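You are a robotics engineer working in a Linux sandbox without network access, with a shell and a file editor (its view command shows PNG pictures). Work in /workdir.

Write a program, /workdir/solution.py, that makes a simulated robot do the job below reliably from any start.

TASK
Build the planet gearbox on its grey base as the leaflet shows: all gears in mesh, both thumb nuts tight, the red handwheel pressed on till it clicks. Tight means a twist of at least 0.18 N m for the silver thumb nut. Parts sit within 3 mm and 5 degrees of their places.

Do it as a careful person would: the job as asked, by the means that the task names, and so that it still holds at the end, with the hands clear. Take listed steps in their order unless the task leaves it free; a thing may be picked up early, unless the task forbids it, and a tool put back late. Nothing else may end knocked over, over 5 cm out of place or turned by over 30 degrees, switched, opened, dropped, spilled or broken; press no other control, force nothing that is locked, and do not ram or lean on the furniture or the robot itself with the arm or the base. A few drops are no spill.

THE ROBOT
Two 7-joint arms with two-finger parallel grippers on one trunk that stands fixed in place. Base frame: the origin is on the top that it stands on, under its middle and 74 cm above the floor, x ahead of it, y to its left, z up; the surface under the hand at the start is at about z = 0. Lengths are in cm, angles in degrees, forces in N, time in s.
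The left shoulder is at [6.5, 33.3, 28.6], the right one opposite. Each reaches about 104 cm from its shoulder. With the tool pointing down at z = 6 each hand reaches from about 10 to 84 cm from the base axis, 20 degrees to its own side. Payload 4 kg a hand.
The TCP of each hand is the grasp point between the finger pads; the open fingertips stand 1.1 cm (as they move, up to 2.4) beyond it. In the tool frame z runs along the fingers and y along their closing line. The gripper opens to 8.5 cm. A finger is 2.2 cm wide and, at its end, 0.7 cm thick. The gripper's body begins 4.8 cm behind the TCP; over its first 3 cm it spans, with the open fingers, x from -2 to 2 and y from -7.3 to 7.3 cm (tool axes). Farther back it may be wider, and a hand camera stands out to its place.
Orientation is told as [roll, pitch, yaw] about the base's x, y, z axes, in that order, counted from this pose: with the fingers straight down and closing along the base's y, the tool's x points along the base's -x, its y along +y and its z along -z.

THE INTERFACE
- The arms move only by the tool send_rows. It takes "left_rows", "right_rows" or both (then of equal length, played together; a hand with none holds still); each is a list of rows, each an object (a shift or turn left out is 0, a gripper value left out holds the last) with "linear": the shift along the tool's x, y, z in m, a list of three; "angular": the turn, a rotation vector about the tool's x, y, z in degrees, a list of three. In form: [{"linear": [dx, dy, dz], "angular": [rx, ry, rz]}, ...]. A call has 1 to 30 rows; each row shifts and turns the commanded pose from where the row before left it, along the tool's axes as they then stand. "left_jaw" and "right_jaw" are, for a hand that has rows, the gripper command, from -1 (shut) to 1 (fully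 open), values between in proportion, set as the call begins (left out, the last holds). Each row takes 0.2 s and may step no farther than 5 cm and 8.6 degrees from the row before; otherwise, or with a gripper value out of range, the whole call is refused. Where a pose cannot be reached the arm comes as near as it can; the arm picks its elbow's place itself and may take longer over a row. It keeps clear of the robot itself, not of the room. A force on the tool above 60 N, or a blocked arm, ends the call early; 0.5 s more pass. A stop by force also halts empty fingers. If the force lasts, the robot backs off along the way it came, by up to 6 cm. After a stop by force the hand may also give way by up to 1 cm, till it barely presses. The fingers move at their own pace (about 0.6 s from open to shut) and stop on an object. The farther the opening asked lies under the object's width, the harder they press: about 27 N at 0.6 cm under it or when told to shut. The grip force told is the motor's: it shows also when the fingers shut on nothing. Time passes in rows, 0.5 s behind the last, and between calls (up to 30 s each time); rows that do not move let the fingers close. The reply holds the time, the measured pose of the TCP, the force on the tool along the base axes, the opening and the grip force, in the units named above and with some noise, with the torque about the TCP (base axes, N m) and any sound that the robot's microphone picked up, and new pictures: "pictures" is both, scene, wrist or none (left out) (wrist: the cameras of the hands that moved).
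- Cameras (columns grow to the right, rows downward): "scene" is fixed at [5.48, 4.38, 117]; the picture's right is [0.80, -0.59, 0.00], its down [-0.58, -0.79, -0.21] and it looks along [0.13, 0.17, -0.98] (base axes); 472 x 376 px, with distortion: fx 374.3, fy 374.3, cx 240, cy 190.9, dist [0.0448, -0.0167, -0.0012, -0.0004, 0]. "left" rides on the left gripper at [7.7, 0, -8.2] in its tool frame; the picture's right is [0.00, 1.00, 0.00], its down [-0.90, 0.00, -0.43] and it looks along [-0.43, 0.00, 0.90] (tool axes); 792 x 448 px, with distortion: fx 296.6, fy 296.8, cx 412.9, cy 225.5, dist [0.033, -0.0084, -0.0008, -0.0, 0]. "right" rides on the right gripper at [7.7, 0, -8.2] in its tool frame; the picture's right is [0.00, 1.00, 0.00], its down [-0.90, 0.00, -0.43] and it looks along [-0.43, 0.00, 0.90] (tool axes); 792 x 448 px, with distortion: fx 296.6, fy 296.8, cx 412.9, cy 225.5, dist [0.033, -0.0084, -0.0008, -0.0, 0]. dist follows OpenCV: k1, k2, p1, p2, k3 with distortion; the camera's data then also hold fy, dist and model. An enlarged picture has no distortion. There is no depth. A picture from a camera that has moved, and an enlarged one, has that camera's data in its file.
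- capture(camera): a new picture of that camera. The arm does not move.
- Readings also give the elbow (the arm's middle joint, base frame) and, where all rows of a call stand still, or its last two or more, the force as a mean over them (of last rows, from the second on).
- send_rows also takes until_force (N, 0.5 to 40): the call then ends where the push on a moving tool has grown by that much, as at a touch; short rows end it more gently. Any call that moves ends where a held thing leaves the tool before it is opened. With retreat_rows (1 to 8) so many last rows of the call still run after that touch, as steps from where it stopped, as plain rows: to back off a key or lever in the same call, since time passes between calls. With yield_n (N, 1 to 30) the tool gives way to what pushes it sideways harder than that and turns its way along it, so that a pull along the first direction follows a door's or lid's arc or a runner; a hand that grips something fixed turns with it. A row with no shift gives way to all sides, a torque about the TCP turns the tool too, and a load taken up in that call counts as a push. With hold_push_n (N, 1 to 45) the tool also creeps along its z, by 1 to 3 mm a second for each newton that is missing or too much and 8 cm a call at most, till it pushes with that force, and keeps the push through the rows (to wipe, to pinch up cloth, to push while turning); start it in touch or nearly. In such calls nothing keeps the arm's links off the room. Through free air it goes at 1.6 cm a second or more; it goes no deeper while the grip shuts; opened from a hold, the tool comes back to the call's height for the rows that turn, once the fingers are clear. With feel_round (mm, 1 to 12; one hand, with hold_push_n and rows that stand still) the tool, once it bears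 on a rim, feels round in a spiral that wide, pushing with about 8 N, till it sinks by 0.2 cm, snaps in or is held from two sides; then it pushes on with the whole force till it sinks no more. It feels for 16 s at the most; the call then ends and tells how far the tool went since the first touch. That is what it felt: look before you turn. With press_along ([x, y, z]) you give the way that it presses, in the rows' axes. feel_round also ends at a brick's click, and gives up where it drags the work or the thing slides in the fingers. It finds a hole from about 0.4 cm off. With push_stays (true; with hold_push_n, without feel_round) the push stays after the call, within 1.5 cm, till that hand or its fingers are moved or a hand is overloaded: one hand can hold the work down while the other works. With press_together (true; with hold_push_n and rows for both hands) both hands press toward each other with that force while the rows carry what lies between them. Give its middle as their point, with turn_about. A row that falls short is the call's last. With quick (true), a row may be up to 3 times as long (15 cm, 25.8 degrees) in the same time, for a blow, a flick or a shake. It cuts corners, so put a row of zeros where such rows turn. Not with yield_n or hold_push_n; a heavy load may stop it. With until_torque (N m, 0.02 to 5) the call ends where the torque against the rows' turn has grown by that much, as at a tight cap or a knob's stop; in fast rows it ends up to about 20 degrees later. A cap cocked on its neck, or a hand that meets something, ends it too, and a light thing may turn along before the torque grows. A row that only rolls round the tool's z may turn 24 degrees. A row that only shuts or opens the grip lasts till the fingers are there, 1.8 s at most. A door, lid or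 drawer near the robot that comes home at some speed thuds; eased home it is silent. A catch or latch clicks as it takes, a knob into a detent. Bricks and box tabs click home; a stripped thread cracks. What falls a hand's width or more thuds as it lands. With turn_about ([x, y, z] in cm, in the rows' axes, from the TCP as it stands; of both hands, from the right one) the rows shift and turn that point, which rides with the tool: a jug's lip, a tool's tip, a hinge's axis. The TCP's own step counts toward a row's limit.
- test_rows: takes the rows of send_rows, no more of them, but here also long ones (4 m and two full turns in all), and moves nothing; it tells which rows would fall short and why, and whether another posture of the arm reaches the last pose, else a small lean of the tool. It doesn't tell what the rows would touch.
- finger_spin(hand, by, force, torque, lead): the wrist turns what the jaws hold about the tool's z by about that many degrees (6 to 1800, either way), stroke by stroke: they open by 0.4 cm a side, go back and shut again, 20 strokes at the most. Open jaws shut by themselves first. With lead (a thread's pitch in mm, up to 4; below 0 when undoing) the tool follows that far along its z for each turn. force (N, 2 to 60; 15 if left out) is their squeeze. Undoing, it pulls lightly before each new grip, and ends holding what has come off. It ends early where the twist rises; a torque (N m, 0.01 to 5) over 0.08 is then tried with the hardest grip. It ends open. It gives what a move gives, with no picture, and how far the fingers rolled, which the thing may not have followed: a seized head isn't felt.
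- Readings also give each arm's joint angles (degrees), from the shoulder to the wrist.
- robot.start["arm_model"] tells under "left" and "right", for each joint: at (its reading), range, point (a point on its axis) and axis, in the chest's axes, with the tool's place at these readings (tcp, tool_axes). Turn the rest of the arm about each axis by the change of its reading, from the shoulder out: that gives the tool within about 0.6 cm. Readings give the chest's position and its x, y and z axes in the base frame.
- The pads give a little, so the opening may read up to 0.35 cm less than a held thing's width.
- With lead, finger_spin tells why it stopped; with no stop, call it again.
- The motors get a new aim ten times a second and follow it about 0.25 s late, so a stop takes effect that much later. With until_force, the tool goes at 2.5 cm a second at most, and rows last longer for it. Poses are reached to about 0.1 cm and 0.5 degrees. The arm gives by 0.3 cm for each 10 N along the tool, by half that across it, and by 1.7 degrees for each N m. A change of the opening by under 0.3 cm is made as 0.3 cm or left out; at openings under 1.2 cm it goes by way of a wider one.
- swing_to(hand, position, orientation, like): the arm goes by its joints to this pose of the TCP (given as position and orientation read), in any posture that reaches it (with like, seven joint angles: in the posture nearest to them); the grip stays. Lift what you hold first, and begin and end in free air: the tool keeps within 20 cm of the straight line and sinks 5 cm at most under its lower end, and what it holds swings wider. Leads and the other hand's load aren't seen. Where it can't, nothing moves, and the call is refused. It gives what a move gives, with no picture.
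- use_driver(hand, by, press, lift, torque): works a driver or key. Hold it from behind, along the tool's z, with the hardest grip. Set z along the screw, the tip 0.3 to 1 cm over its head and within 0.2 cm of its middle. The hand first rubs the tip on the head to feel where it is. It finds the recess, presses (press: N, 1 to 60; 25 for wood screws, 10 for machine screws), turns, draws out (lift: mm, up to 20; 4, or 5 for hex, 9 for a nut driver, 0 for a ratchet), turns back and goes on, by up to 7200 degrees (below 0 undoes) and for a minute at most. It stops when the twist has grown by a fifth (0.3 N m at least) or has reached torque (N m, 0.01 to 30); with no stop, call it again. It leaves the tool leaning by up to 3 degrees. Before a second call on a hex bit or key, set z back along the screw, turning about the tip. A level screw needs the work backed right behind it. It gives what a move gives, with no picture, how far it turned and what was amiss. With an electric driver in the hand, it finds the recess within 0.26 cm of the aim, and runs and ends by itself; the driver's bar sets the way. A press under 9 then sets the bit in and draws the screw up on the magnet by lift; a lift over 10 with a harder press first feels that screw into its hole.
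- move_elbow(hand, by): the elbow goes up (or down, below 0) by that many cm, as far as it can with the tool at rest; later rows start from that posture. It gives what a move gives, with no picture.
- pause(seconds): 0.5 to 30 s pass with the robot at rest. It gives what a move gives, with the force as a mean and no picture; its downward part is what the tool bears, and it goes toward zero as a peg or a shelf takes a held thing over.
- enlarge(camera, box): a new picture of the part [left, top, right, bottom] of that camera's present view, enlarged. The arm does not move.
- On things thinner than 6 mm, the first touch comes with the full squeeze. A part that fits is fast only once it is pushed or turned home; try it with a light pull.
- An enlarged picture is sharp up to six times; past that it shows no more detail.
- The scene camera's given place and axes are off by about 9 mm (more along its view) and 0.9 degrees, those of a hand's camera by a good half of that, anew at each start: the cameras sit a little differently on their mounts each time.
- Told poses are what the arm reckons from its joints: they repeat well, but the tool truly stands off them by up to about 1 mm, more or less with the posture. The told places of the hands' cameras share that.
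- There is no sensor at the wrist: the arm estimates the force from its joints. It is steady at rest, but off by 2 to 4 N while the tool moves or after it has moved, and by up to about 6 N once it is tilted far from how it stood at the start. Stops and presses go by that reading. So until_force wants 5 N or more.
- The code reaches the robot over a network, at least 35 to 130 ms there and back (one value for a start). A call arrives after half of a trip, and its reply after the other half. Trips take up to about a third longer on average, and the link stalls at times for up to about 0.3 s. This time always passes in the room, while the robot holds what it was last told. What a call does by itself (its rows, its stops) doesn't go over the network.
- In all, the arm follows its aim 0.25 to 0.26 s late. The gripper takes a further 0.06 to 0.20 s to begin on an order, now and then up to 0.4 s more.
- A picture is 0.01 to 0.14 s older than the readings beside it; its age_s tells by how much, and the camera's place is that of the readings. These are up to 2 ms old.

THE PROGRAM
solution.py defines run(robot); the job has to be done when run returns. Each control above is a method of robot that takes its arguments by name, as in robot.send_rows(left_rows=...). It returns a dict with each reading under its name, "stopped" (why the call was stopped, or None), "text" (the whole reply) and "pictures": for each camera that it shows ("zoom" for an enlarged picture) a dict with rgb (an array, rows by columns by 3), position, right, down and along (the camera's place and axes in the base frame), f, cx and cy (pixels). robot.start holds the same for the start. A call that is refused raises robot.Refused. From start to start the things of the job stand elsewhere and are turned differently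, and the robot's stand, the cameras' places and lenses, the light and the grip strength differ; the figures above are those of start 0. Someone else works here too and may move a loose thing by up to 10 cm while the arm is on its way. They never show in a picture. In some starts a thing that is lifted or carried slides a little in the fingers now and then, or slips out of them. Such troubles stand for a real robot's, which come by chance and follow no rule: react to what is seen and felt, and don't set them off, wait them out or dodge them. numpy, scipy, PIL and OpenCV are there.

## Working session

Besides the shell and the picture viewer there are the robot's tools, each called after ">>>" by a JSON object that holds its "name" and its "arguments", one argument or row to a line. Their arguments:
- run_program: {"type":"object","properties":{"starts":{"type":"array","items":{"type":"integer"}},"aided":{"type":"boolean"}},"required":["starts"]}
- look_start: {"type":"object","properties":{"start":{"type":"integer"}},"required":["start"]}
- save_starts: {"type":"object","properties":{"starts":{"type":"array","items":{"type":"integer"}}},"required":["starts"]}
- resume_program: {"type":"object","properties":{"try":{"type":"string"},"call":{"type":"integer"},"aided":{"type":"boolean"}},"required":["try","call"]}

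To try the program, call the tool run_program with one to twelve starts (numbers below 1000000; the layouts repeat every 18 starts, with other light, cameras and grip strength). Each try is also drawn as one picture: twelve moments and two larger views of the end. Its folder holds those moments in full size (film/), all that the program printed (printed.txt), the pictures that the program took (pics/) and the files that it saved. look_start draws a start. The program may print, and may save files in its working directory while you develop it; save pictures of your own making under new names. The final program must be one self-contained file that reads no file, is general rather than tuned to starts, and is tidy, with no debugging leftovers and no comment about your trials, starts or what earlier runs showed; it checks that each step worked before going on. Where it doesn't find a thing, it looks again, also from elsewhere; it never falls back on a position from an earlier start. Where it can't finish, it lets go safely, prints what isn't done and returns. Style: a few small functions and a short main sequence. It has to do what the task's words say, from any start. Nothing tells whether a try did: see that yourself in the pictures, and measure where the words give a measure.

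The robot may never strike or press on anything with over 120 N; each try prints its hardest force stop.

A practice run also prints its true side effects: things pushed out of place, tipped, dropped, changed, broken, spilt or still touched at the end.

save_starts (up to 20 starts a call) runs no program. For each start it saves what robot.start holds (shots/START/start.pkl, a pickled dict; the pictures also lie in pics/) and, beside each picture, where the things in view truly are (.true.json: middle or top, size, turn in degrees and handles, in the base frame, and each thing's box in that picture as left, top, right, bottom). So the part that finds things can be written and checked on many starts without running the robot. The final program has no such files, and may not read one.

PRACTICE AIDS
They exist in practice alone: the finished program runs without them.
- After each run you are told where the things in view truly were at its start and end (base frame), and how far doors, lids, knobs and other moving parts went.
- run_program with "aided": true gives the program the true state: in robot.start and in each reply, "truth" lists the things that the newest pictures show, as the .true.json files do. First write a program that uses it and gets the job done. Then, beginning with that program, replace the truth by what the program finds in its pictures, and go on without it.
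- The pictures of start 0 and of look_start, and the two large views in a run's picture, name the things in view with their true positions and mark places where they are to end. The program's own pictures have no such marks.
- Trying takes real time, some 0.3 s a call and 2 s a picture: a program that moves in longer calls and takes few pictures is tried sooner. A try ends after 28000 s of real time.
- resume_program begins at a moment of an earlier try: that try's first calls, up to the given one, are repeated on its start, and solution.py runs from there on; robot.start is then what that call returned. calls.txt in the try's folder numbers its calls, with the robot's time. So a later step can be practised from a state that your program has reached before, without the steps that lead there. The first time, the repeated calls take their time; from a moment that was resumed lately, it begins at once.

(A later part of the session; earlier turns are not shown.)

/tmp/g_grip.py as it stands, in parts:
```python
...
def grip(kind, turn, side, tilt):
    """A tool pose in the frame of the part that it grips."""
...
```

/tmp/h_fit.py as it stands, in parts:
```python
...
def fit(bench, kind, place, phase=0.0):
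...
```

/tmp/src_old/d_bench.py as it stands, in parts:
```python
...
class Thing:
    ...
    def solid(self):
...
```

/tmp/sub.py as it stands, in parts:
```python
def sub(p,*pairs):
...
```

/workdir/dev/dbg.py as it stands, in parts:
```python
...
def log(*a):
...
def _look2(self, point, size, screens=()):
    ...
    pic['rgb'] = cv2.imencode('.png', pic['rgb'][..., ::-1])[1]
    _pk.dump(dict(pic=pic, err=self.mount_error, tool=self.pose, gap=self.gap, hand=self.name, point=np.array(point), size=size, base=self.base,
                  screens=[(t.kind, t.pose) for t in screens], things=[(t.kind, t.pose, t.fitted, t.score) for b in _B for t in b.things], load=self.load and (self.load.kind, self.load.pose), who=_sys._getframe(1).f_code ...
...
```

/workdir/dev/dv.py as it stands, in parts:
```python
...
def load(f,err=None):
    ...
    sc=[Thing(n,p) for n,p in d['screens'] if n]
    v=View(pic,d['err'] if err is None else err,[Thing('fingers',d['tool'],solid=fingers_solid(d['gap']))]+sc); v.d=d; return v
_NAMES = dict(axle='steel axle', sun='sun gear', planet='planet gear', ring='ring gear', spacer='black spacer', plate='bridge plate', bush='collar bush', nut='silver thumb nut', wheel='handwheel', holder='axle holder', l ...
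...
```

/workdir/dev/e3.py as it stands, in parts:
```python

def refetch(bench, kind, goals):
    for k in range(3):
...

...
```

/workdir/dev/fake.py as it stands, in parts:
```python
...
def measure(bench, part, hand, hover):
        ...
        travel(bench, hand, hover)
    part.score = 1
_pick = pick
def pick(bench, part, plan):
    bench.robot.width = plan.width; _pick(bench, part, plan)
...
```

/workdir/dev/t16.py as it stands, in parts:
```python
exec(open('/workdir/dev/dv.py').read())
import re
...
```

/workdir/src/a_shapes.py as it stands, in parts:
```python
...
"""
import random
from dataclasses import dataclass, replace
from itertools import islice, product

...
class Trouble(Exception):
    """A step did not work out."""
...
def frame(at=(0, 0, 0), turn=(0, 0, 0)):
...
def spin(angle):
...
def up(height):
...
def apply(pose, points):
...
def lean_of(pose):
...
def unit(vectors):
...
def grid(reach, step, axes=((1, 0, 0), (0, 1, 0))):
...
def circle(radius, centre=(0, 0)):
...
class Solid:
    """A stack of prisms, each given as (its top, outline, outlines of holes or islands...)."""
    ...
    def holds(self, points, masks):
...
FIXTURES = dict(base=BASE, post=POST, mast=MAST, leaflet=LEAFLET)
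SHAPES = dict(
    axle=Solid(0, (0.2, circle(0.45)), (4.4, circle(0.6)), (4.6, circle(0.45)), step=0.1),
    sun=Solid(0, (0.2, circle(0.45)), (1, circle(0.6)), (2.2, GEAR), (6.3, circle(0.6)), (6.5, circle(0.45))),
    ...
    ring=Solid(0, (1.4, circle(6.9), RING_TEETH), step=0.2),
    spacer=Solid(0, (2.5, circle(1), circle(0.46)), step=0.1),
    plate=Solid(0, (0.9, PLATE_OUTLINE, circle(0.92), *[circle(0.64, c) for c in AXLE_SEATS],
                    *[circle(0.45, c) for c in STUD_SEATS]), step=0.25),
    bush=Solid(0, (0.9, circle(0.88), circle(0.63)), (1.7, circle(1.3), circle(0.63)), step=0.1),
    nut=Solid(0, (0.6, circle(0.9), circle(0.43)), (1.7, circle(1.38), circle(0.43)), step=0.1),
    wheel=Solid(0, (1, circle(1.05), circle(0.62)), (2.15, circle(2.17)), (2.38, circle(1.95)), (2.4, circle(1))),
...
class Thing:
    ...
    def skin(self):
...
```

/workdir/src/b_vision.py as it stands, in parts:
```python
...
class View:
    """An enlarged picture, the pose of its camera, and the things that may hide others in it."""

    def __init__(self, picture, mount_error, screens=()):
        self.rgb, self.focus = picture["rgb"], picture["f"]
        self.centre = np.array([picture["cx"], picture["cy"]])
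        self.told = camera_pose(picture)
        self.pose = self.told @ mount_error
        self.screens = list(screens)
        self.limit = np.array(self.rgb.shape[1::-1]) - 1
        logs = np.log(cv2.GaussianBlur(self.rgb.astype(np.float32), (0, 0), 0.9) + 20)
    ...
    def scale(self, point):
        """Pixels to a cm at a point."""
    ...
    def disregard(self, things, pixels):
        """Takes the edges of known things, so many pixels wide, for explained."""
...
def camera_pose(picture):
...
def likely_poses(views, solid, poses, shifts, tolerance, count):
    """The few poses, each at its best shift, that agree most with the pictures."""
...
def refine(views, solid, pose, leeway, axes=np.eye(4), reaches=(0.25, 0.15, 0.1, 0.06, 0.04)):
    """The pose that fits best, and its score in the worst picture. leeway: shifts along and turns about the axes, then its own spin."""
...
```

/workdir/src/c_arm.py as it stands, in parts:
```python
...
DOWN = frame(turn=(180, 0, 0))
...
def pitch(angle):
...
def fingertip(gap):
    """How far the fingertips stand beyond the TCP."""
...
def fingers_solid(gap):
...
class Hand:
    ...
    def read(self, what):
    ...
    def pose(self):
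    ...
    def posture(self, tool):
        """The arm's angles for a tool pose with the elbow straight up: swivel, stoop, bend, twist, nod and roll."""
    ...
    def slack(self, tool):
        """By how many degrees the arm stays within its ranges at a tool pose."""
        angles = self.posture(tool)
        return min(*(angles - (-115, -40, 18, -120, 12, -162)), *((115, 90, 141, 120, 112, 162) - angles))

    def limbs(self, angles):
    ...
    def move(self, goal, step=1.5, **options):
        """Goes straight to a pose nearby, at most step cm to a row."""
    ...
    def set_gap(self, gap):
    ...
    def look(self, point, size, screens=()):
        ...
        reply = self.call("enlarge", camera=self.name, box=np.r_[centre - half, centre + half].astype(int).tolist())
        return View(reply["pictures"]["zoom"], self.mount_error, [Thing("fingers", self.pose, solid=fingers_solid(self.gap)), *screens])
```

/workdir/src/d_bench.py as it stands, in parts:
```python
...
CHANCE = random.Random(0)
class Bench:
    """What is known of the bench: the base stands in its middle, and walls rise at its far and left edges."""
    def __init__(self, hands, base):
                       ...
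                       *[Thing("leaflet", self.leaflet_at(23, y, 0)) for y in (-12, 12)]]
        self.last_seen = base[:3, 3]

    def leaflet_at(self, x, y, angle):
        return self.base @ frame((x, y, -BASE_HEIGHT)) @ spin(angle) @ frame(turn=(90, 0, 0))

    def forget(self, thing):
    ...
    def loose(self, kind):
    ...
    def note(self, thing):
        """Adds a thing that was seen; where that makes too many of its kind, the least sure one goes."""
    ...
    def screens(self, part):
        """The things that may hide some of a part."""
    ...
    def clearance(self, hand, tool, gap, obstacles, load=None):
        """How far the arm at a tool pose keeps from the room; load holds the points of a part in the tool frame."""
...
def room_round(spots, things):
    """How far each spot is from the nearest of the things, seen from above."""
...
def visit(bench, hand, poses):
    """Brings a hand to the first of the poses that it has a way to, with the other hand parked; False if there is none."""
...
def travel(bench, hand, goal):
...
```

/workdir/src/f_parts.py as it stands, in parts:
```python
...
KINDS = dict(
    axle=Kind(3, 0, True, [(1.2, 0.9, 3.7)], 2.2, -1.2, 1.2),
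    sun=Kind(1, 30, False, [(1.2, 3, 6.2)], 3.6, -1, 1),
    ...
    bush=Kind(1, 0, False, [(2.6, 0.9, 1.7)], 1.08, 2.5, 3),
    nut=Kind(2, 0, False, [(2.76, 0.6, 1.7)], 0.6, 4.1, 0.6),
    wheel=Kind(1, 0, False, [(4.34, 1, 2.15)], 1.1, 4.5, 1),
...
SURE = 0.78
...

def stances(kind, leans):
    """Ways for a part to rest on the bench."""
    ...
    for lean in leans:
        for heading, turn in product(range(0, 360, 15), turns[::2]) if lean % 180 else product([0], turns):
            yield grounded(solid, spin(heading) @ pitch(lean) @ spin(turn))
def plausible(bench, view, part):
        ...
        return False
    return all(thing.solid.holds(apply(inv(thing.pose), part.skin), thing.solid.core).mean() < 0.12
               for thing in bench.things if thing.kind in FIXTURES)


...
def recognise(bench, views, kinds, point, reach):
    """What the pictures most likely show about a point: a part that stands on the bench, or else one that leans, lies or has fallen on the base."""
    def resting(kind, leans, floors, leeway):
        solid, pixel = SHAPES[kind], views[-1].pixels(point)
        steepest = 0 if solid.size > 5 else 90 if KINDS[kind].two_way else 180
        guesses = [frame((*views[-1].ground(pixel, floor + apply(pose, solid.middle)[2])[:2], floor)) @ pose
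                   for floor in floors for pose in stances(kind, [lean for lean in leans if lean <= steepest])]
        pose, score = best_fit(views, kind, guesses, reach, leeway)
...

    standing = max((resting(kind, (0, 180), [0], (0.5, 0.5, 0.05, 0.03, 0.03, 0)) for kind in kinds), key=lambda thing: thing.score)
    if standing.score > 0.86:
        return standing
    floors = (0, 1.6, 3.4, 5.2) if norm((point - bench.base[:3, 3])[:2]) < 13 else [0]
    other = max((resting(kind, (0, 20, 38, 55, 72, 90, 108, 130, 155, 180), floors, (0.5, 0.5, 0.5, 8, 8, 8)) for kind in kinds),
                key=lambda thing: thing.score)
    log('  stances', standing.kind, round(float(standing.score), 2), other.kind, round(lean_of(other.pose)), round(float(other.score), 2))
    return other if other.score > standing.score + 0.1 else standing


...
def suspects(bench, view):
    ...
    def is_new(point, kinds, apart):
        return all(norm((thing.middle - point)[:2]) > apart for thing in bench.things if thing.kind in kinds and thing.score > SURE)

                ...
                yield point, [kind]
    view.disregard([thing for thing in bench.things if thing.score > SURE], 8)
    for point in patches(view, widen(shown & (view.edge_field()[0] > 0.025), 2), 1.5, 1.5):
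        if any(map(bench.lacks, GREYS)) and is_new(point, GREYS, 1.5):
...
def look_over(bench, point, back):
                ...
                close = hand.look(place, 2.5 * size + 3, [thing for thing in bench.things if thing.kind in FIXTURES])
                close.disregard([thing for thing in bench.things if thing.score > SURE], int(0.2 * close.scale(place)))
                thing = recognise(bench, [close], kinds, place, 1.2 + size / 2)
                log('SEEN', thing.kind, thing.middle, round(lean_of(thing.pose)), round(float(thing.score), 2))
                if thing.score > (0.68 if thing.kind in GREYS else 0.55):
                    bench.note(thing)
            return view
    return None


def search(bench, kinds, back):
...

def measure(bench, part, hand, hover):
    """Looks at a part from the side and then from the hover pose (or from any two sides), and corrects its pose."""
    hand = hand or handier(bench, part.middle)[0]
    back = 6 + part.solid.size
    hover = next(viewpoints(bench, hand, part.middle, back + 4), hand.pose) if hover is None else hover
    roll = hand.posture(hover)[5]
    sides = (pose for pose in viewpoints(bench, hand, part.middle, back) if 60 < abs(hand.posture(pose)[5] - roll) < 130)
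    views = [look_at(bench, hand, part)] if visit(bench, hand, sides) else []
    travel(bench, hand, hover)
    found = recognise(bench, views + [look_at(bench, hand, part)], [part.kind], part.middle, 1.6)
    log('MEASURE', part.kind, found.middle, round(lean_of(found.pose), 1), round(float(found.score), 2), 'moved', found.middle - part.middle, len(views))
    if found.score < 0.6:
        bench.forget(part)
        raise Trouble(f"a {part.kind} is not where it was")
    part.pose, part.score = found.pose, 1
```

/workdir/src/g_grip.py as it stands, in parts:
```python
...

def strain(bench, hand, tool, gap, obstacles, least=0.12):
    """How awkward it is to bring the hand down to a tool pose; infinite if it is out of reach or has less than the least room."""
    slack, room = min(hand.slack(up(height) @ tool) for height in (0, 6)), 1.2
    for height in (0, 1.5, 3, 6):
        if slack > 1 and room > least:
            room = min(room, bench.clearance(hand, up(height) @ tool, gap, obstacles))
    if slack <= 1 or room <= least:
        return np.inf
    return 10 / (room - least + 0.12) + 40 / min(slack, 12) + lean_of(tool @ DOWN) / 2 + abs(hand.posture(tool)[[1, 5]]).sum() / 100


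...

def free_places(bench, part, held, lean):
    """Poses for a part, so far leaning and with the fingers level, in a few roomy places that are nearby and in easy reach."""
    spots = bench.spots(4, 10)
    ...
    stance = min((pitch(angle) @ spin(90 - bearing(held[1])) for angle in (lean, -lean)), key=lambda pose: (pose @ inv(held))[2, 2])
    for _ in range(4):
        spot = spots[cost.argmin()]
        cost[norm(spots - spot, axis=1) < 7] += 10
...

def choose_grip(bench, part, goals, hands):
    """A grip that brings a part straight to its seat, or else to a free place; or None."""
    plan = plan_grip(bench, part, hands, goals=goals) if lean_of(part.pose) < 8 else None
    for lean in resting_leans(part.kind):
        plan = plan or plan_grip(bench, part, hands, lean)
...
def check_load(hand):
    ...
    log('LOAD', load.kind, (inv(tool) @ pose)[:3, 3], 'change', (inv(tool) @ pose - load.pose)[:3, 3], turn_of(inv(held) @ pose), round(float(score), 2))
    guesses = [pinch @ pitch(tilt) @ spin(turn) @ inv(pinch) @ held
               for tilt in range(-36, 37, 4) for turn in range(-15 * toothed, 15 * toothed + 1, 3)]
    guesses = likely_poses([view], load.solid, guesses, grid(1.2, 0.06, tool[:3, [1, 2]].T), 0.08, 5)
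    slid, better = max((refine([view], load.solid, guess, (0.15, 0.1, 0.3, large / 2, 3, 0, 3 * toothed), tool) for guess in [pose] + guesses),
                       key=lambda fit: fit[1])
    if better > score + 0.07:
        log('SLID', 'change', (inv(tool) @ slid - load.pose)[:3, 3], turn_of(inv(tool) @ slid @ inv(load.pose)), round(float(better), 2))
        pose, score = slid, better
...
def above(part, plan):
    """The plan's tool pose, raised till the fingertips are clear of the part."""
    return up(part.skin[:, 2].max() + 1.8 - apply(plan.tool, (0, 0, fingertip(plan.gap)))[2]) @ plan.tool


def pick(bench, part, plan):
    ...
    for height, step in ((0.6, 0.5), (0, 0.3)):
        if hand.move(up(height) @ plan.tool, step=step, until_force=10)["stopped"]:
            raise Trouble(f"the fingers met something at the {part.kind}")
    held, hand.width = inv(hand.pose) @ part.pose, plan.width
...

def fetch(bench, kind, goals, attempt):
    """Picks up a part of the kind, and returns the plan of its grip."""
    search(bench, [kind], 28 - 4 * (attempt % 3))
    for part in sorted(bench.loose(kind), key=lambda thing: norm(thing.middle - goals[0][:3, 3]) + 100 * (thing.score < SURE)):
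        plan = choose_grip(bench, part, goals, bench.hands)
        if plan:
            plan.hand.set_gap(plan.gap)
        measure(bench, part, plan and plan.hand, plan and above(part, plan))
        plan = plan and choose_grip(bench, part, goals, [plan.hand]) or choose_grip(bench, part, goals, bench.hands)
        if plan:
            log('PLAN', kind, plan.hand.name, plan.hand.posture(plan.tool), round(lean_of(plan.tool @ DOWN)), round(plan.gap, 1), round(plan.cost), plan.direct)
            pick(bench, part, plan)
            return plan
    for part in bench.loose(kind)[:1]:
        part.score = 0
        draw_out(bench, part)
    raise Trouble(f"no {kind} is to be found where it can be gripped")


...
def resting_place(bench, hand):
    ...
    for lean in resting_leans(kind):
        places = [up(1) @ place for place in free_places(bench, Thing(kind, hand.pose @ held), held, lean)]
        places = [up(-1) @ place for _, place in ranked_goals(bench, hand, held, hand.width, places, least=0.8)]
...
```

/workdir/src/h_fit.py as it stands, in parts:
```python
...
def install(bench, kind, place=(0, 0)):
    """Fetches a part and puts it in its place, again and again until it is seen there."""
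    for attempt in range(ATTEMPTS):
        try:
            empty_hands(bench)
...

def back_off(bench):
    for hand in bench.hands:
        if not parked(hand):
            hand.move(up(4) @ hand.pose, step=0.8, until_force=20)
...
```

View /tmp/a.png

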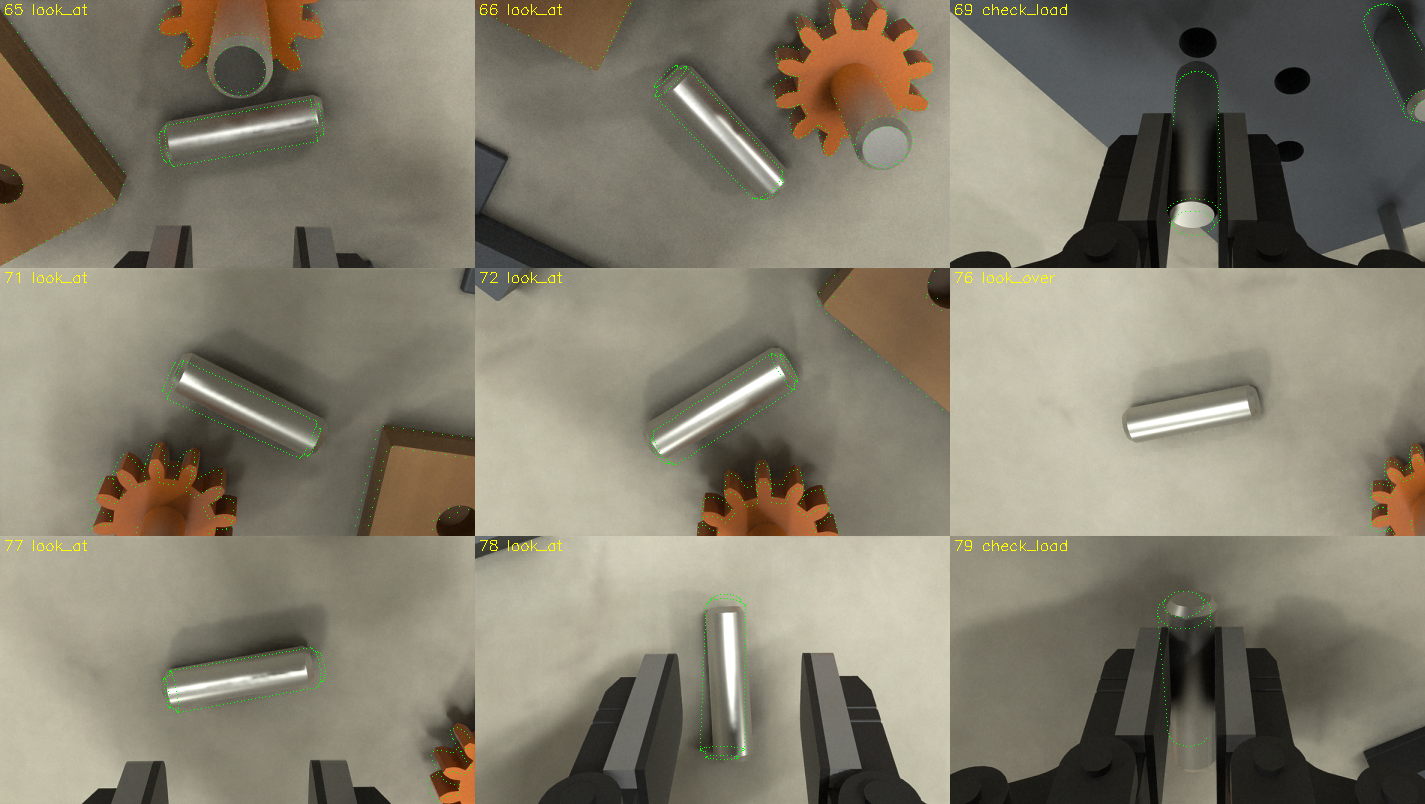

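```bash
cd /workdir && python3 /tmp/t21.py 023_start0:164:165 022_start12:126:127 021_start3:113:114 >/dev/null;  awk '/^===== 7 /,/^===== 8/' runs/023_start0/log.txt | grep -A14 v165 | sed 's/ j \[[^]]*\]//; s/  */ /g' | cut -c1-150
```

```text
 look v165 left check_load [34.31 22.52 5.53] 15.870832707519764
LOAD ring [ 0.12 -5.99 2.99] change [ 0.06 -0.01 0.31] [1.6 0.19 0.58] 0.52
 #784 1398.7 l send_5 {'until_force': 10} [38.02, 17.92, 6.38] [-0.1, 0.0, -140.2] F [1.99, 0.74, 0.87] g 1.84 26.5 
 #785 1400.1 l send_4 {'until_force': 10} [38.08, 17.91, 5.98] [-0.2, 0.0, -140.2] F [0.07, -1.35, 0.58] g 1.79 27.2 
 #786 1401.3 l send_3 {'until_force': 10} [38.07, 17.94, 5.68] [-0.2, -0.5, -140.3] F [1.61, 1.02, 1.48] g 1.79 26.6 
 off [0.02 0.01 1.44] [-0.44 -0.03 -0.05]
 #787 1404.0 l send_14 {'until_force': 6} [37.99, 17.88, 4.68] [0.0, 0.0, -140.3] F [0.2, 1.2, 0.1] g 1.79 26.8 stopped in row 11 (left hand): the for
 height [-0.04 -0.04 0.41] [ 0.09 -0.1 -0.05]
 #788 1406.2 l send_8 {'hold_push_n': 8, 'press_along': [-0.0, 0.0, 1.0]} [38.01, 17.88, 4.67] [0.1, 0.0, -140.2] F [-1.17, 1.77, 7.18] g 1.79 26.7 
 height [-0.02 -0.05 0.39] [ 0.12 -0.19 0.05]
 #789 1408.4 l send_8 {'hold_push_n': 8, 'press_along': [0.0, -0.0, 1.0]} [38.02, 17.87, 4.67] [0.1, 0.0, -140.2] F [-1.2, 1.79, 7.55] g 1.79 26.5 
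 height [-0.01 -0.06 0.39] [ 0.12 -0.19 0.05]
 #790 1425.2 l send_8 {'hold_push_n': 8, 'press_along': [0.0, -0.0, 1.0], 'feel_round': 3} [37.89, 17.72, 4.48] [0.6, 0.3, -139.8] F [1.36, 0.18, 7.48
 height [-0.15 -0.25 0.15] [ 0.54 -0.6 0.45]
 #791 1427.3 l send_8 {'hold_push_n': 8, 'press_along': [-0.01, -0.01, 1.0]} [37.83, 17.78, 4.48] [0.6, 0.4, -140.6] F [4.33, -1.58, 6.9] g 1.79 27.1 
```

View /tmp/a.png

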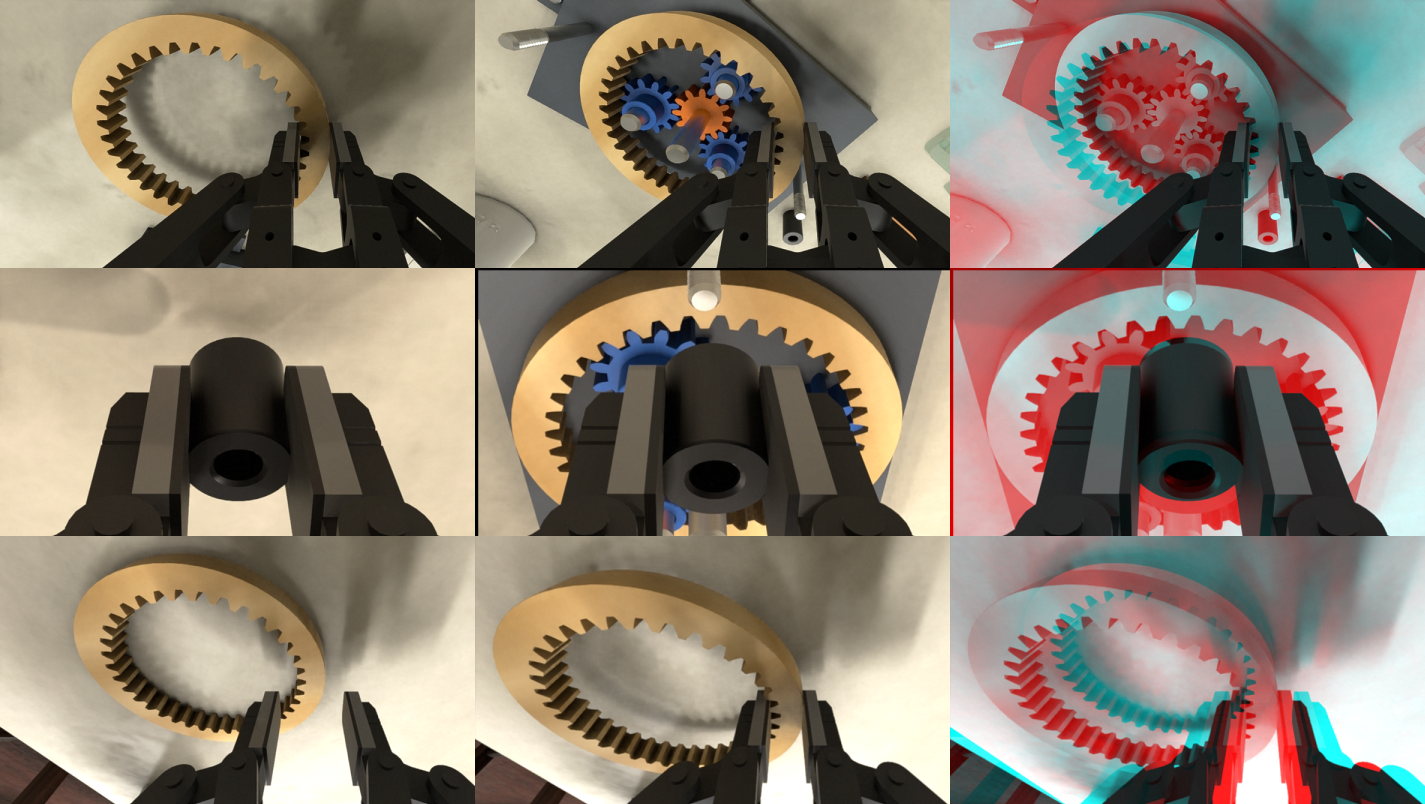

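```bash
cd /workdir && cp -r src /tmp/src_023 && cat /tmp/sub.py && cat > /tmp/e1.py <<'E'
import sys; sys.path.insert(0,'/tmp')
from sub import sub
sub('a_shapes.py',
 ("axle=Solid(0, (0.2, circle(0.45)), (4.4, circle(0.6)), (4.6, circle(0.45)), step=0.1)","axle=Solid(0, (0.2, circle(0.47)), (4.4, circle(0.6)), (4.6, circle(0.47)), step=0.1)"),
 ("spacer=Solid(0, (2.5, circle(1), circle(0.46))","spacer=Solid(0, (2.5, circle(0.97), circle(0.46))"),
 ("(1.7, circle(1.3), circle(0.63))","(1.7, circle(1.28), circle(0.63))"),
 ("(1.7, circle(1.38), circle(0.43))","(1.7, circle(1.34), circle(0.43))"))
sub('b_vision.py',
 ("def __init__(self, picture, mount_error, screens=()):","def __init__(self, picture, told, mount_error, screens):"),
 ("""        self.told = camera_pose(picture)
        self.pose = self.told @ mount_error
        self.screens = list(screens)
""","""        self.told, self.pose, self.screens = told, told @ mount_error, screens
"""))
sub('c_arm.py',
 ("""        return View(reply["pictures"]["zoom"], self.mount_error, [Thing("fingers", self.pose, solid=fingers_solid(self.gap)), *screens])
""","""        fingers = Thing("fingers", self.pose, solid=fingers_solid(self.gap))
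        return View(reply["pictures"]["zoom"], self.pose @ self.mount, self.mount_error, [fingers, *screens])
"""),
 ("""stays within its ranges at a tool pose.\"\"\"
        angles = self.posture(tool)
        return min(*(angles - (-115, -40, 18, -120, 12, -162)), *((115, 90, 141, 120, 112, 162) - angles))
""","""stays within its ranges, and in front of the mast, at a tool pose.\"\"\"
        angles = self.posture(tool) * (np.sign(self.shoulder[1]), 1, 1, 1, 1, 1)
        return min(*(angles - (-91, -40, 18, -120, 12, -162)), *((115, 90, 141, 120, 112, 162) - angles))
"""))
sub('f_parts.py',
 ("""2.76, 0.6, 1.7""","""2.72, 0.6, 1.7"""),
 ("""def stances(kind, leans):""","""def stances(kind, leans, step):"""),
 ("""range(0, 360, 15), turns[::2])""","""range(0, 360, step), turns[::2])"""),
 ("""it is not inside a fixture, and if its kind is grey, so is the picture of it.\"\"\"""","""it is not inside the bench or a fixture, and if its kind is grey, so is the picture of it.\"\"\""""),
 ("""    return all(thing.solid.holds(apply(inv(thing.pose), part.skin), thing.solid.core).mean() < 0.12
               for thing in bench.things if thing.kind in FIXTURES)
""","""    return part.skin[:, 2].min() > -0.35 and all(thing.solid.holds(apply(inv(thing.pose), part.skin), thing.solid.core).mean() < 0.12
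                                                 for thing in bench.things if thing.kind in FIXTURES)
"""),
 ("""a part that stands on the bench, or else one that leans, lies or has fallen on the base.\"\"\"
    def resting(kind, leans, floors, leeway):""","""a part that stands on the bench, else one that lies on it, else one that rests anyhow.\"\"\"
    def resting(kind, leans, step, floors, leeway):"""),
 ("""        steepest = 0 if solid.size > 5 else 90 if KINDS[kind].two_way else 180
""","""        leans = [0] if solid.size > 5 else [lean for lean in leans if lean <= 90 or not KINDS[kind].two_way]
"""),
 ("""stances(kind, [lean for lean in leans if lean <= steepest])]""","""stances(kind, leans, step)]"""),
 ("""    standing = max((resting(kind, (0, 180), [0], (0.5, 0.5, 0.05, 0.03, 0.03, 0)) for kind in kinds), key=lambda thing: thing.score)
    if standing.score > 0.86:
        return standing
    floors = (0, 1.6, 3.4, 5.2) if norm((point - bench.base[:3, 3])[:2]) < 13 else [0]
    other = max((resting(kind, (0, 20, 38, 55, 72, 90, 108, 130, 155, 180), floors, (0.5, 0.5, 0.5, 8, 8, 8)) for kind in kinds),
                key=lambda thing: thing.score)
    log('  stances', standing.kind, round(float(standing.score), 2), other.kind, round(lean_of(other.pose)), round(float(other.score), 2))
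    return other if other.score > standing.score + 0.1 else standing
""","""    best, floors = None, (0, 1.6, 3.4, 5.2) if norm((point - bench.base[:3, 3])[:2]) < 13 else [0]
    for way in (((0, 180), 360, [0], (0.5, 0.5, 0.05, 0.03, 0.03, 0)), ([90], 6, [0], (0.5, 0.5, 0.01, 0.03, 0.03, 4)),
                ((0, 20, 38, 55, 72, 90, 108, 130, 155, 180), 15, floors, (0.5, 0.5, 0.5, 8, 8, 8))):
        found = max((resting(kind, *way) for kind in kinds), key=lambda thing: thing.score)
        log('  stance', found.kind, round(lean_of(found.pose)), round(float(found.score), 2))
        best = best if best and found.score < best.score + 0.08 else found
        if best.score > 0.86:
            break
    return best
"""),
 ("""    view.disregard([thing for thing in bench.things if thing.score > SURE], 8)
""","""    view.disregard(bench.things, 8)
"""),
 ("""                close.disregard([thing for thing in bench.things if thing.score > SURE], int(0.2 * close.scale(place)))
""","""                close.disregard(bench.things, int(0.2 * close.scale(place)))
"""),
 ("""                    bench.note(thing)
            return view
""","""                    bench.note(thing)
            for thing in [thing for thing in bench.things if thing.score <= SURE]:
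                measure(bench, thing)
            return view
"""),
 ("""        return all(norm((thing.middle - point)[:2]) > apart for thing in bench.things if thing.kind in kinds and thing.score > SURE)""",
  """        return all(norm((thing.middle - point)[:2]) > apart for thing in bench.things if thing.kind in kinds)"""),
 ("""def measure(bench, part, hand, hover):
    \"\"\"Looks at a part from the side and then from the hover pose (or from any two sides), and corrects its pose.\"\"\"
    hand = hand or handier(bench, part.middle)[0]
    back = 6 + part.solid.size
    hover = next(viewpoints(bench, hand, part.middle, back + 4), hand.pose) if hover is None else hover
""","""def measure(bench, part, hand=None, hover=None):
    \"\"\"Looks at a part from the side and then from the hover pose (or from any two sides), and corrects its pose.

    If it is not there, it is forgotten. Tells whether it is there.
    \"\"\"
    hand = hand or handier(bench, part.middle)[0]
    back = 6 + part.solid.size
    hover = next(viewpoints(bench, hand, part.middle, back + 4), hand.pose) if hover is None else hover
"""),
 ("""    travel(bench, hand, hover)
    found = recognise(bench, views + [look_at(bench, hand, part)], [part.kind], part.middle, 1.6)
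    log('MEASURE', part.kind, found.middle, round(lean_of(found.pose), 1), round(float(found.score), 2), 'moved', found.middle - part.middle, len(views))
    if found.score < 0.6:
        bench.forget(part)
        raise Trouble(f"a {part.kind} is not where it was")
    part.pose, part.score = found.pose, 1
""","""    views += [look_at(bench, hand, part)] if visit(bench, hand, [hover]) else []
    found = recognise(bench, views, [part.kind], part.middle, 1.6) if views else part
    log('MEASURE', part.kind, found.middle, round(lean_of(found.pose), 1), round(float(found.score), 2), 'moved', found.middle - part.middle, len(views))
    if found.score < 0.6:
        bench.forget(part)
        return False
    part.pose, part.score = found.pose, 1
    return True
"""))
E
python3 /tmp/e1.py; grep -n "SURE\|\.score" src/*.py | cut -c1-170
```

```text
def sub(p,*pairs):
    p='/workdir/src/'+p; s=open(p).read()
    for a,b in pairs:
        assert s.count(a)==1,(a,s.count(a))
        s=s.replace(a,b)
    open(p,'w').write(s)
src/d_bench.py:34:        return sum(thing.kind == kind and thing.score > SURE for thing in self.things) < KINDS[kind].count
src/d_bench.py:41:            self.things.remove(min(self.loose(thing.kind), key=lambda other: other.score))
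src/f_parts.py:32:SURE = 0.78
src/f_parts.py:84:        found = max((resting(kind, *way) for kind in kinds), key=lambda thing: thing.score)
src/f_parts.py:85:        log('  stance', found.kind, round(lean_of(found.pose)), round(float(found.score), 2))
src/f_parts.py:86:        best = best if best and found.score < best.score + 0.08 else found
src/f_parts.py:87:        if best.score > 0.86:
src/f_parts.py:150:                log('SEEN', thing.kind, thing.middle, round(lean_of(thing.pose)), round(float(thing.score), 2))
src/f_parts.py:151:                if thing.score > (0.68 if thing.kind in GREYS else 0.55):
src/f_parts.py:153:            for thing in [thing for thing in bench.things if thing.score <= SURE]:
src/f_parts.py:186:    log('MEASURE', part.kind, found.middle, round(lean_of(found.pose), 1), round(float(found.score), 2), 'moved', found.middle - part.middle, len(views
src/f_parts.py:187:    if found.score < 0.6:
src/f_parts.py:190:    part.pose, part.score = found.pose, 1
src/g_grip.py:179:    for part in sorted(bench.loose(kind), key=lambda thing: norm(thing.middle - goals[0][:3, 3]) + 100 * (thing.score < SURE)):
src/g_grip.py:190:        part.score = 0
```

```bash
cd /workdir && cat > /tmp/e2.py <<'E'
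import sys; sys.path.insert(0,'/tmp')
from sub import sub
sub('d_bench.py',
 ("""        self.last_seen = base[:3, 3]

""","""        self.last_seen = base[:3, 3]
        self.mishaps = 0

"""))
sub('g_grip.py',
 ("""def strain(bench, hand, tool, gap, obstacles, least=0.12):
    \"\"\"How awkward it is to bring the hand down to a tool pose; infinite if it is out of reach or has less than the least room.\"\"\"
    slack, room = min(hand.slack(up(height) @ tool) for height in (0, 6)), 1.2
    for height in (0, 1.5, 3, 6):
        if slack > 1 and room > least:
            room = min(room, bench.clearance(hand, up(height) @ tool, gap, obstacles))
    if slack <= 1 or room <= least:
        return np.inf
    return 10 / (room - least + 0.12) + 40 / min(slack, 12) + lean_of(tool @ DOWN) / 2 + abs(hand.posture(tool)[[1, 5]]).sum() / 100
""","""def lifted(tool, height):
    \"\"\"The tool pose drawn up by so much, in the plane of the pads.\"\"\"
    return tool @ frame(height * unit(tool[2, :3] * (1, 0, 1)))


def strain(bench, hand, tool, gap, obstacles, least=0.12):
    \"\"\"How awkward it is to bring the hand down to a tool pose; infinite if it is out of reach or has less than the least room.

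    After mishaps it is partly left to chance, so that the same thing is not tried again and again.
    \"\"\"
    slack, room = min(hand.slack(lifted(tool, height)) for height in (0, 6)), 1.2
    for height in (0, 1.5, 3, 6):
        if slack > 1 and room > least:
            room = min(room, bench.clearance(hand, lifted(tool, height), gap, obstacles))
    if slack <= 1 or room <= least:
        return np.inf
    posture = 40 / min(slack, 12) + lean_of(tool @ DOWN) / 2 + abs(hand.posture(tool)[[1, 5]]).sum() / 100
    return 10 / (room - least + 0.12) + posture + CHANCE.uniform(0, 5 * max(0, bench.mishaps - 1))
"""),
 ("""def free_places(bench, part, held, lean):
    \"\"\"Poses for a part, so far leaning and with the fingers level, in a few roomy places""","""def free_places(bench, part, held, lean, count=4):
    \"\"\"Poses for a part, so far leaning and with the fingers level, in so many roomy places"""),
 ("    for _ in range(4):\n        spot = ","    for _ in range(count):\n        spot = "),
 ("""def choose_grip(bench, part, goals, hands):
    \"\"\"A grip that brings a part straight to its seat, or else to a free place; or None.\"\"\"
    plan = plan_grip(bench, part, hands, goals=goals) if lean_of(part.pose) < 8 else None
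""","""def choose_grip(bench, part, goals, hands):
    \"\"\"A grip that brings a part straight to one of the goal poses, or else to a free place; or None.\"\"\"
    plan = plan_grip(bench, part, hands, goals=goals) if goals and lean_of(part.pose) < 8 else None
"""),
 ("""    guesses = [pinch @ pitch(tilt) @ spin(turn) @ inv(pinch) @ held
               for tilt in range(-36, 37, 4) for turn in range(-15 * toothed, 15 * toothed + 1, 3)]
    guesses = likely_poses([view], load.solid, guesses, grid(1.2, 0.06, tool[:3, [1, 2]].T), 0.08, 5)
    slid, better = max((refine([view], load.solid, guess, (0.15, 0.1, 0.3, large / 2, 3, 0, 3 * toothed), tool) for guess in [pose] + guesses),
                       key=lambda fit: fit[1])
    if better > score + 0.07:
""","""    turns = grid(3, 1, np.diag([2.5, 4, 2])) if large else grid(9, 1, np.diag([0, 4, 2])[1:2 + toothed])
    guesses = likely_poses([view], load.solid, [pinch @ frame(turn=turn) @ inv(pinch) @ held for turn in turns],
                           grid(1, 0.07, tool[:3, [1, 2]].T), 0.08 + 0.1 * large, 5)
    slid, better = max((refine([view], load.solid, guess, (0.15, 0.1, 0.3, 3 * large, 3, large, 3 * toothed), tool) for guess in [pose] + guesses),
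                       key=lambda fit: fit[1])
    if better > score + (0.06 if norm((pose - held)[:3, 3]) < 0.2 else -0.02):
"""),
 ("""    return up(part.skin[:, 2].max() + 1.8 - apply(plan.tool, (0, 0, fingertip(plan.gap)))[2]) @ plan.tool
""","""    lowest = apply(plan.tool, list(product((-1.1, 1.1), (-plan.gap / 2, plan.gap / 2), [fingertip(plan.gap)])))[:, 2].min()
    return lifted(plan.tool, (part.skin[:, 2].max() + 1.7 - lowest) / norm(plan.tool[2, ::2]))
"""),
 ("hand.move(up(height) @ plan.tool, step=step, until_force=10)[\"stopped\"]:\n            raise Trouble(f\"the fingers met","hand.move(lifted(plan.tool, height), step=step, until_force=10)[\"stopped\"]:\n            raise Trouble(f\"the fingers met"),
 ("""def fetch(bench, kind, goals, attempt):
    \"\"\"Picks up a part of the kind, and returns the plan of its grip.\"\"\"
    search(bench, [kind], 28 - 4 * (attempt % 3))
    for part in sorted(bench.loose(kind), key=lambda thing: norm(thing.middle - goals[0][:3, 3]) + 100 * (thing.score < SURE)):
        plan = choose_grip(bench, part, goals, bench.hands)
        if plan:
            plan.hand.set_gap(plan.gap)
        measure(bench, part, plan and plan.hand, plan and above(part, plan))
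        plan = plan and choose_grip(bench, part, goals, [plan.hand]) or choose_grip(bench, part, goals, bench.hands)
        if plan:
            log('PLAN', kind, plan.hand.name, plan.hand.posture(plan.tool), round(lean_of(plan.tool @ DOWN)), round(plan.gap, 1), round(plan.cost), plan.direct)
            pick(bench, part, plan)
            return plan
    for part in bench.loose(kind)[:1]:
        part.score = 0
        draw_out(bench, part)
    raise Trouble(f"no {kind} is to be found where it can be gripped")
""","""def take(bench, part, goals=None):
    \"\"\"Measures a part and picks it up. Returns the plan of its grip, or None if there is no way to grip it.\"\"\"
    plan = choose_grip(bench, part, goals, bench.hands)
    if plan:
        plan.hand.set_gap(plan.gap)
    if not measure(bench, part, plan and plan.hand, plan and above(part, plan)):
        raise Trouble(f"a {part.kind} is not where it was")
    plan = plan and choose_grip(bench, part, goals, [plan.hand]) or choose_grip(bench, part, goals, bench.hands)
    if plan:
        log('PLAN', part.kind, plan.hand.name, plan.hand.posture(plan.tool), round(lean_of(plan.tool @ DOWN)), round(plan.gap, 1), round(plan.cost), plan.direct)
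        pick(bench, part, plan)
    return plan


def in_the_way(bench, part):
    \"\"\"The loose parts that keep a part from being gripped, the nearest first.\"\"\"
    near = [thing for thing in bench.screens(part) if thing in bench.loose(thing.kind) and thing.kind in KINDS and KINDS[thing.kind].bands]
    cleared = copy(bench)
    cleared.things = [thing for thing in bench.things if thing not in near]
    return sorted(near, key=lambda thing: room_round(part.skin, [thing]).min()) if choose_grip(cleared, part, None, bench.hands) else []


def fetch(bench, kind, goals):
    \"\"\"Picks up a part of the kind, or else a part that is in its way, and returns the plan of the grip.\"\"\"
    search(bench, [kind], 28 - 4 * (bench.mishaps % 3))
    parts = sorted(bench.loose(kind), key=lambda thing: norm(thing.middle - goals[0][:3, 3]) + lean_of(thing.pose))
    for part in parts:
        if plan := take(bench, part, goals):
            return plan
    for part in parts[:1]:
        for other in in_the_way(bench, part):
            if plan := take(bench, other):
                return plan
        draw_out(bench, part)
    raise Trouble(f"no {kind} is to be found where it can be gripped")
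"""),
 ("free_places(bench, Thing(kind, hand.pose @ held), held, lean)]","free_places(bench, Thing(kind, hand.pose @ held), held, lean, 10)]"),
)
sub('a_shapes.py',("import random\n","import random\nfrom copy import copy\n"))
sub('h_fit.py',
 ("""    for attempt in range(ATTEMPTS):
        try:""","""    bench.mishaps = 0
    for attempt in range(ATTEMPTS):
        try:"""),
 ("fetch(bench, kind, goals, attempt)","fetch(bench, kind, goals)"),
 ("""def back_off(bench):
""","""def back_off(bench):
    bench.mishaps += 1
"""))
E
python3 /tmp/e2.py; python3 - <<'E'
import re
p='/workdir/dev/dv.py'; s=open(p).read()
s=s.replace("v=View(pic,d['err']","v=View(pic,d['told'] if 'told' in d else camera_pose(pic),d['err']"); open(p,'w').write(s)
p='/workdir/dev/dbg.py'; s=open(p).read()
s=s.replace("dict(pic=pic, err","dict(pic=pic, told=v.told, err"); open(p,'w').write(s)
p='/workdir/dev/fake.py'; s=open(p).read()
s=s.replace("def measure(bench, part, hand, hover):","def measure(bench, part, hand=None, hover=None):").replace("    part.score = 1\n","    part.score = 1\n    return True\n"); open(p,'w').write(s)
E
cat > /tmp/t27.py <<'E'
import sys; sys.path.insert(0,'/workdir/dev')
from dv import *
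import dv
def case(run,ns,kinds,reach):
    vs=[load(f'/workdir/runs/{run}/v{n:03d}.pkl') for n in ns]; d=vs[-1].d
    b=Bench.__new__(Bench); b.base=d['base']; b.things=[Thing(k,p,f,s) for k,p,f,s in d['things']]
    t=time.time(); th=recognise(b,vs,kinds,d['point'],reach); print(run,ns,th.kind,th.middle,round(lean_of(th.pose)),round(th.score,2),round(time.time()-t,1),'s')
    return th,vs
if __name__=='__main__':
    dv.log=lambda *a: print('   ',*a,end='')
    for ns in ((65,66),(71,72),(77,78),(81,82)): case('023_start7',ns,['axle'],1.6)
    case('023_start7',(76,),['axle'],2.4)
    case('023_start5',(180,181),['nut'],1.6); case('023_start5',(179,),['nut'],2)
    case('023_start5',(86,87),['sun'],1.6)
E
export OMP_NUM_THREADS=1 OPENBLAS_NUM_THREADS=1; python3 /tmp/t27.py
```

```text
      stance axle 0 0.0      stance axle 90 0.66      stance axle 89 0.0023_start7 (65, 66) axle [27.86 -4.28  0.61] 90 0.66 3.5 s
      stance axle 0 0.51      stance axle 90 0.82      stance axle 90 0.82023_start7 (71, 72) axle [28.02 -4.08  0.62] 90 0.82 3.3 s
      stance axle 0 0.22      stance axle 90 0.77      stance axle 88 0.75023_start7 (77, 78) axle [20.62 -0.74  0.6 ] 90 0.77 3.1 s
      stance axle 0 0.12      stance axle 90 0.84      stance axle 90 0.84023_start7 (81, 82) axle [14.27  8.6   0.58] 90 0.84 3.2 s
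      stance axle 0 0.5      stance axle 90 0.78      stance axle 89 0.78023_start7 (76,) axle [20.58 -0.84  0.6 ] 90 0.78 2.5 s
      stance nut 0 0.54      stance nut 90 0.91023_start5 (180, 181) nut [ 33.64 -31.46   1.36] 90 0.91 2.0 s
      stance nut 0 0.62      stance nut 90 0.86023_start5 (179,) nut [ 33.71 -30.99   1.34] 90 0.86 1.2 s
      stance sun 0 0.38      stance sun 90 0.31      stance sun 35 0.86023_start5 (86, 87) sun [ 35.11 -26.03   2.96] 35 0.86 12.5 s
```

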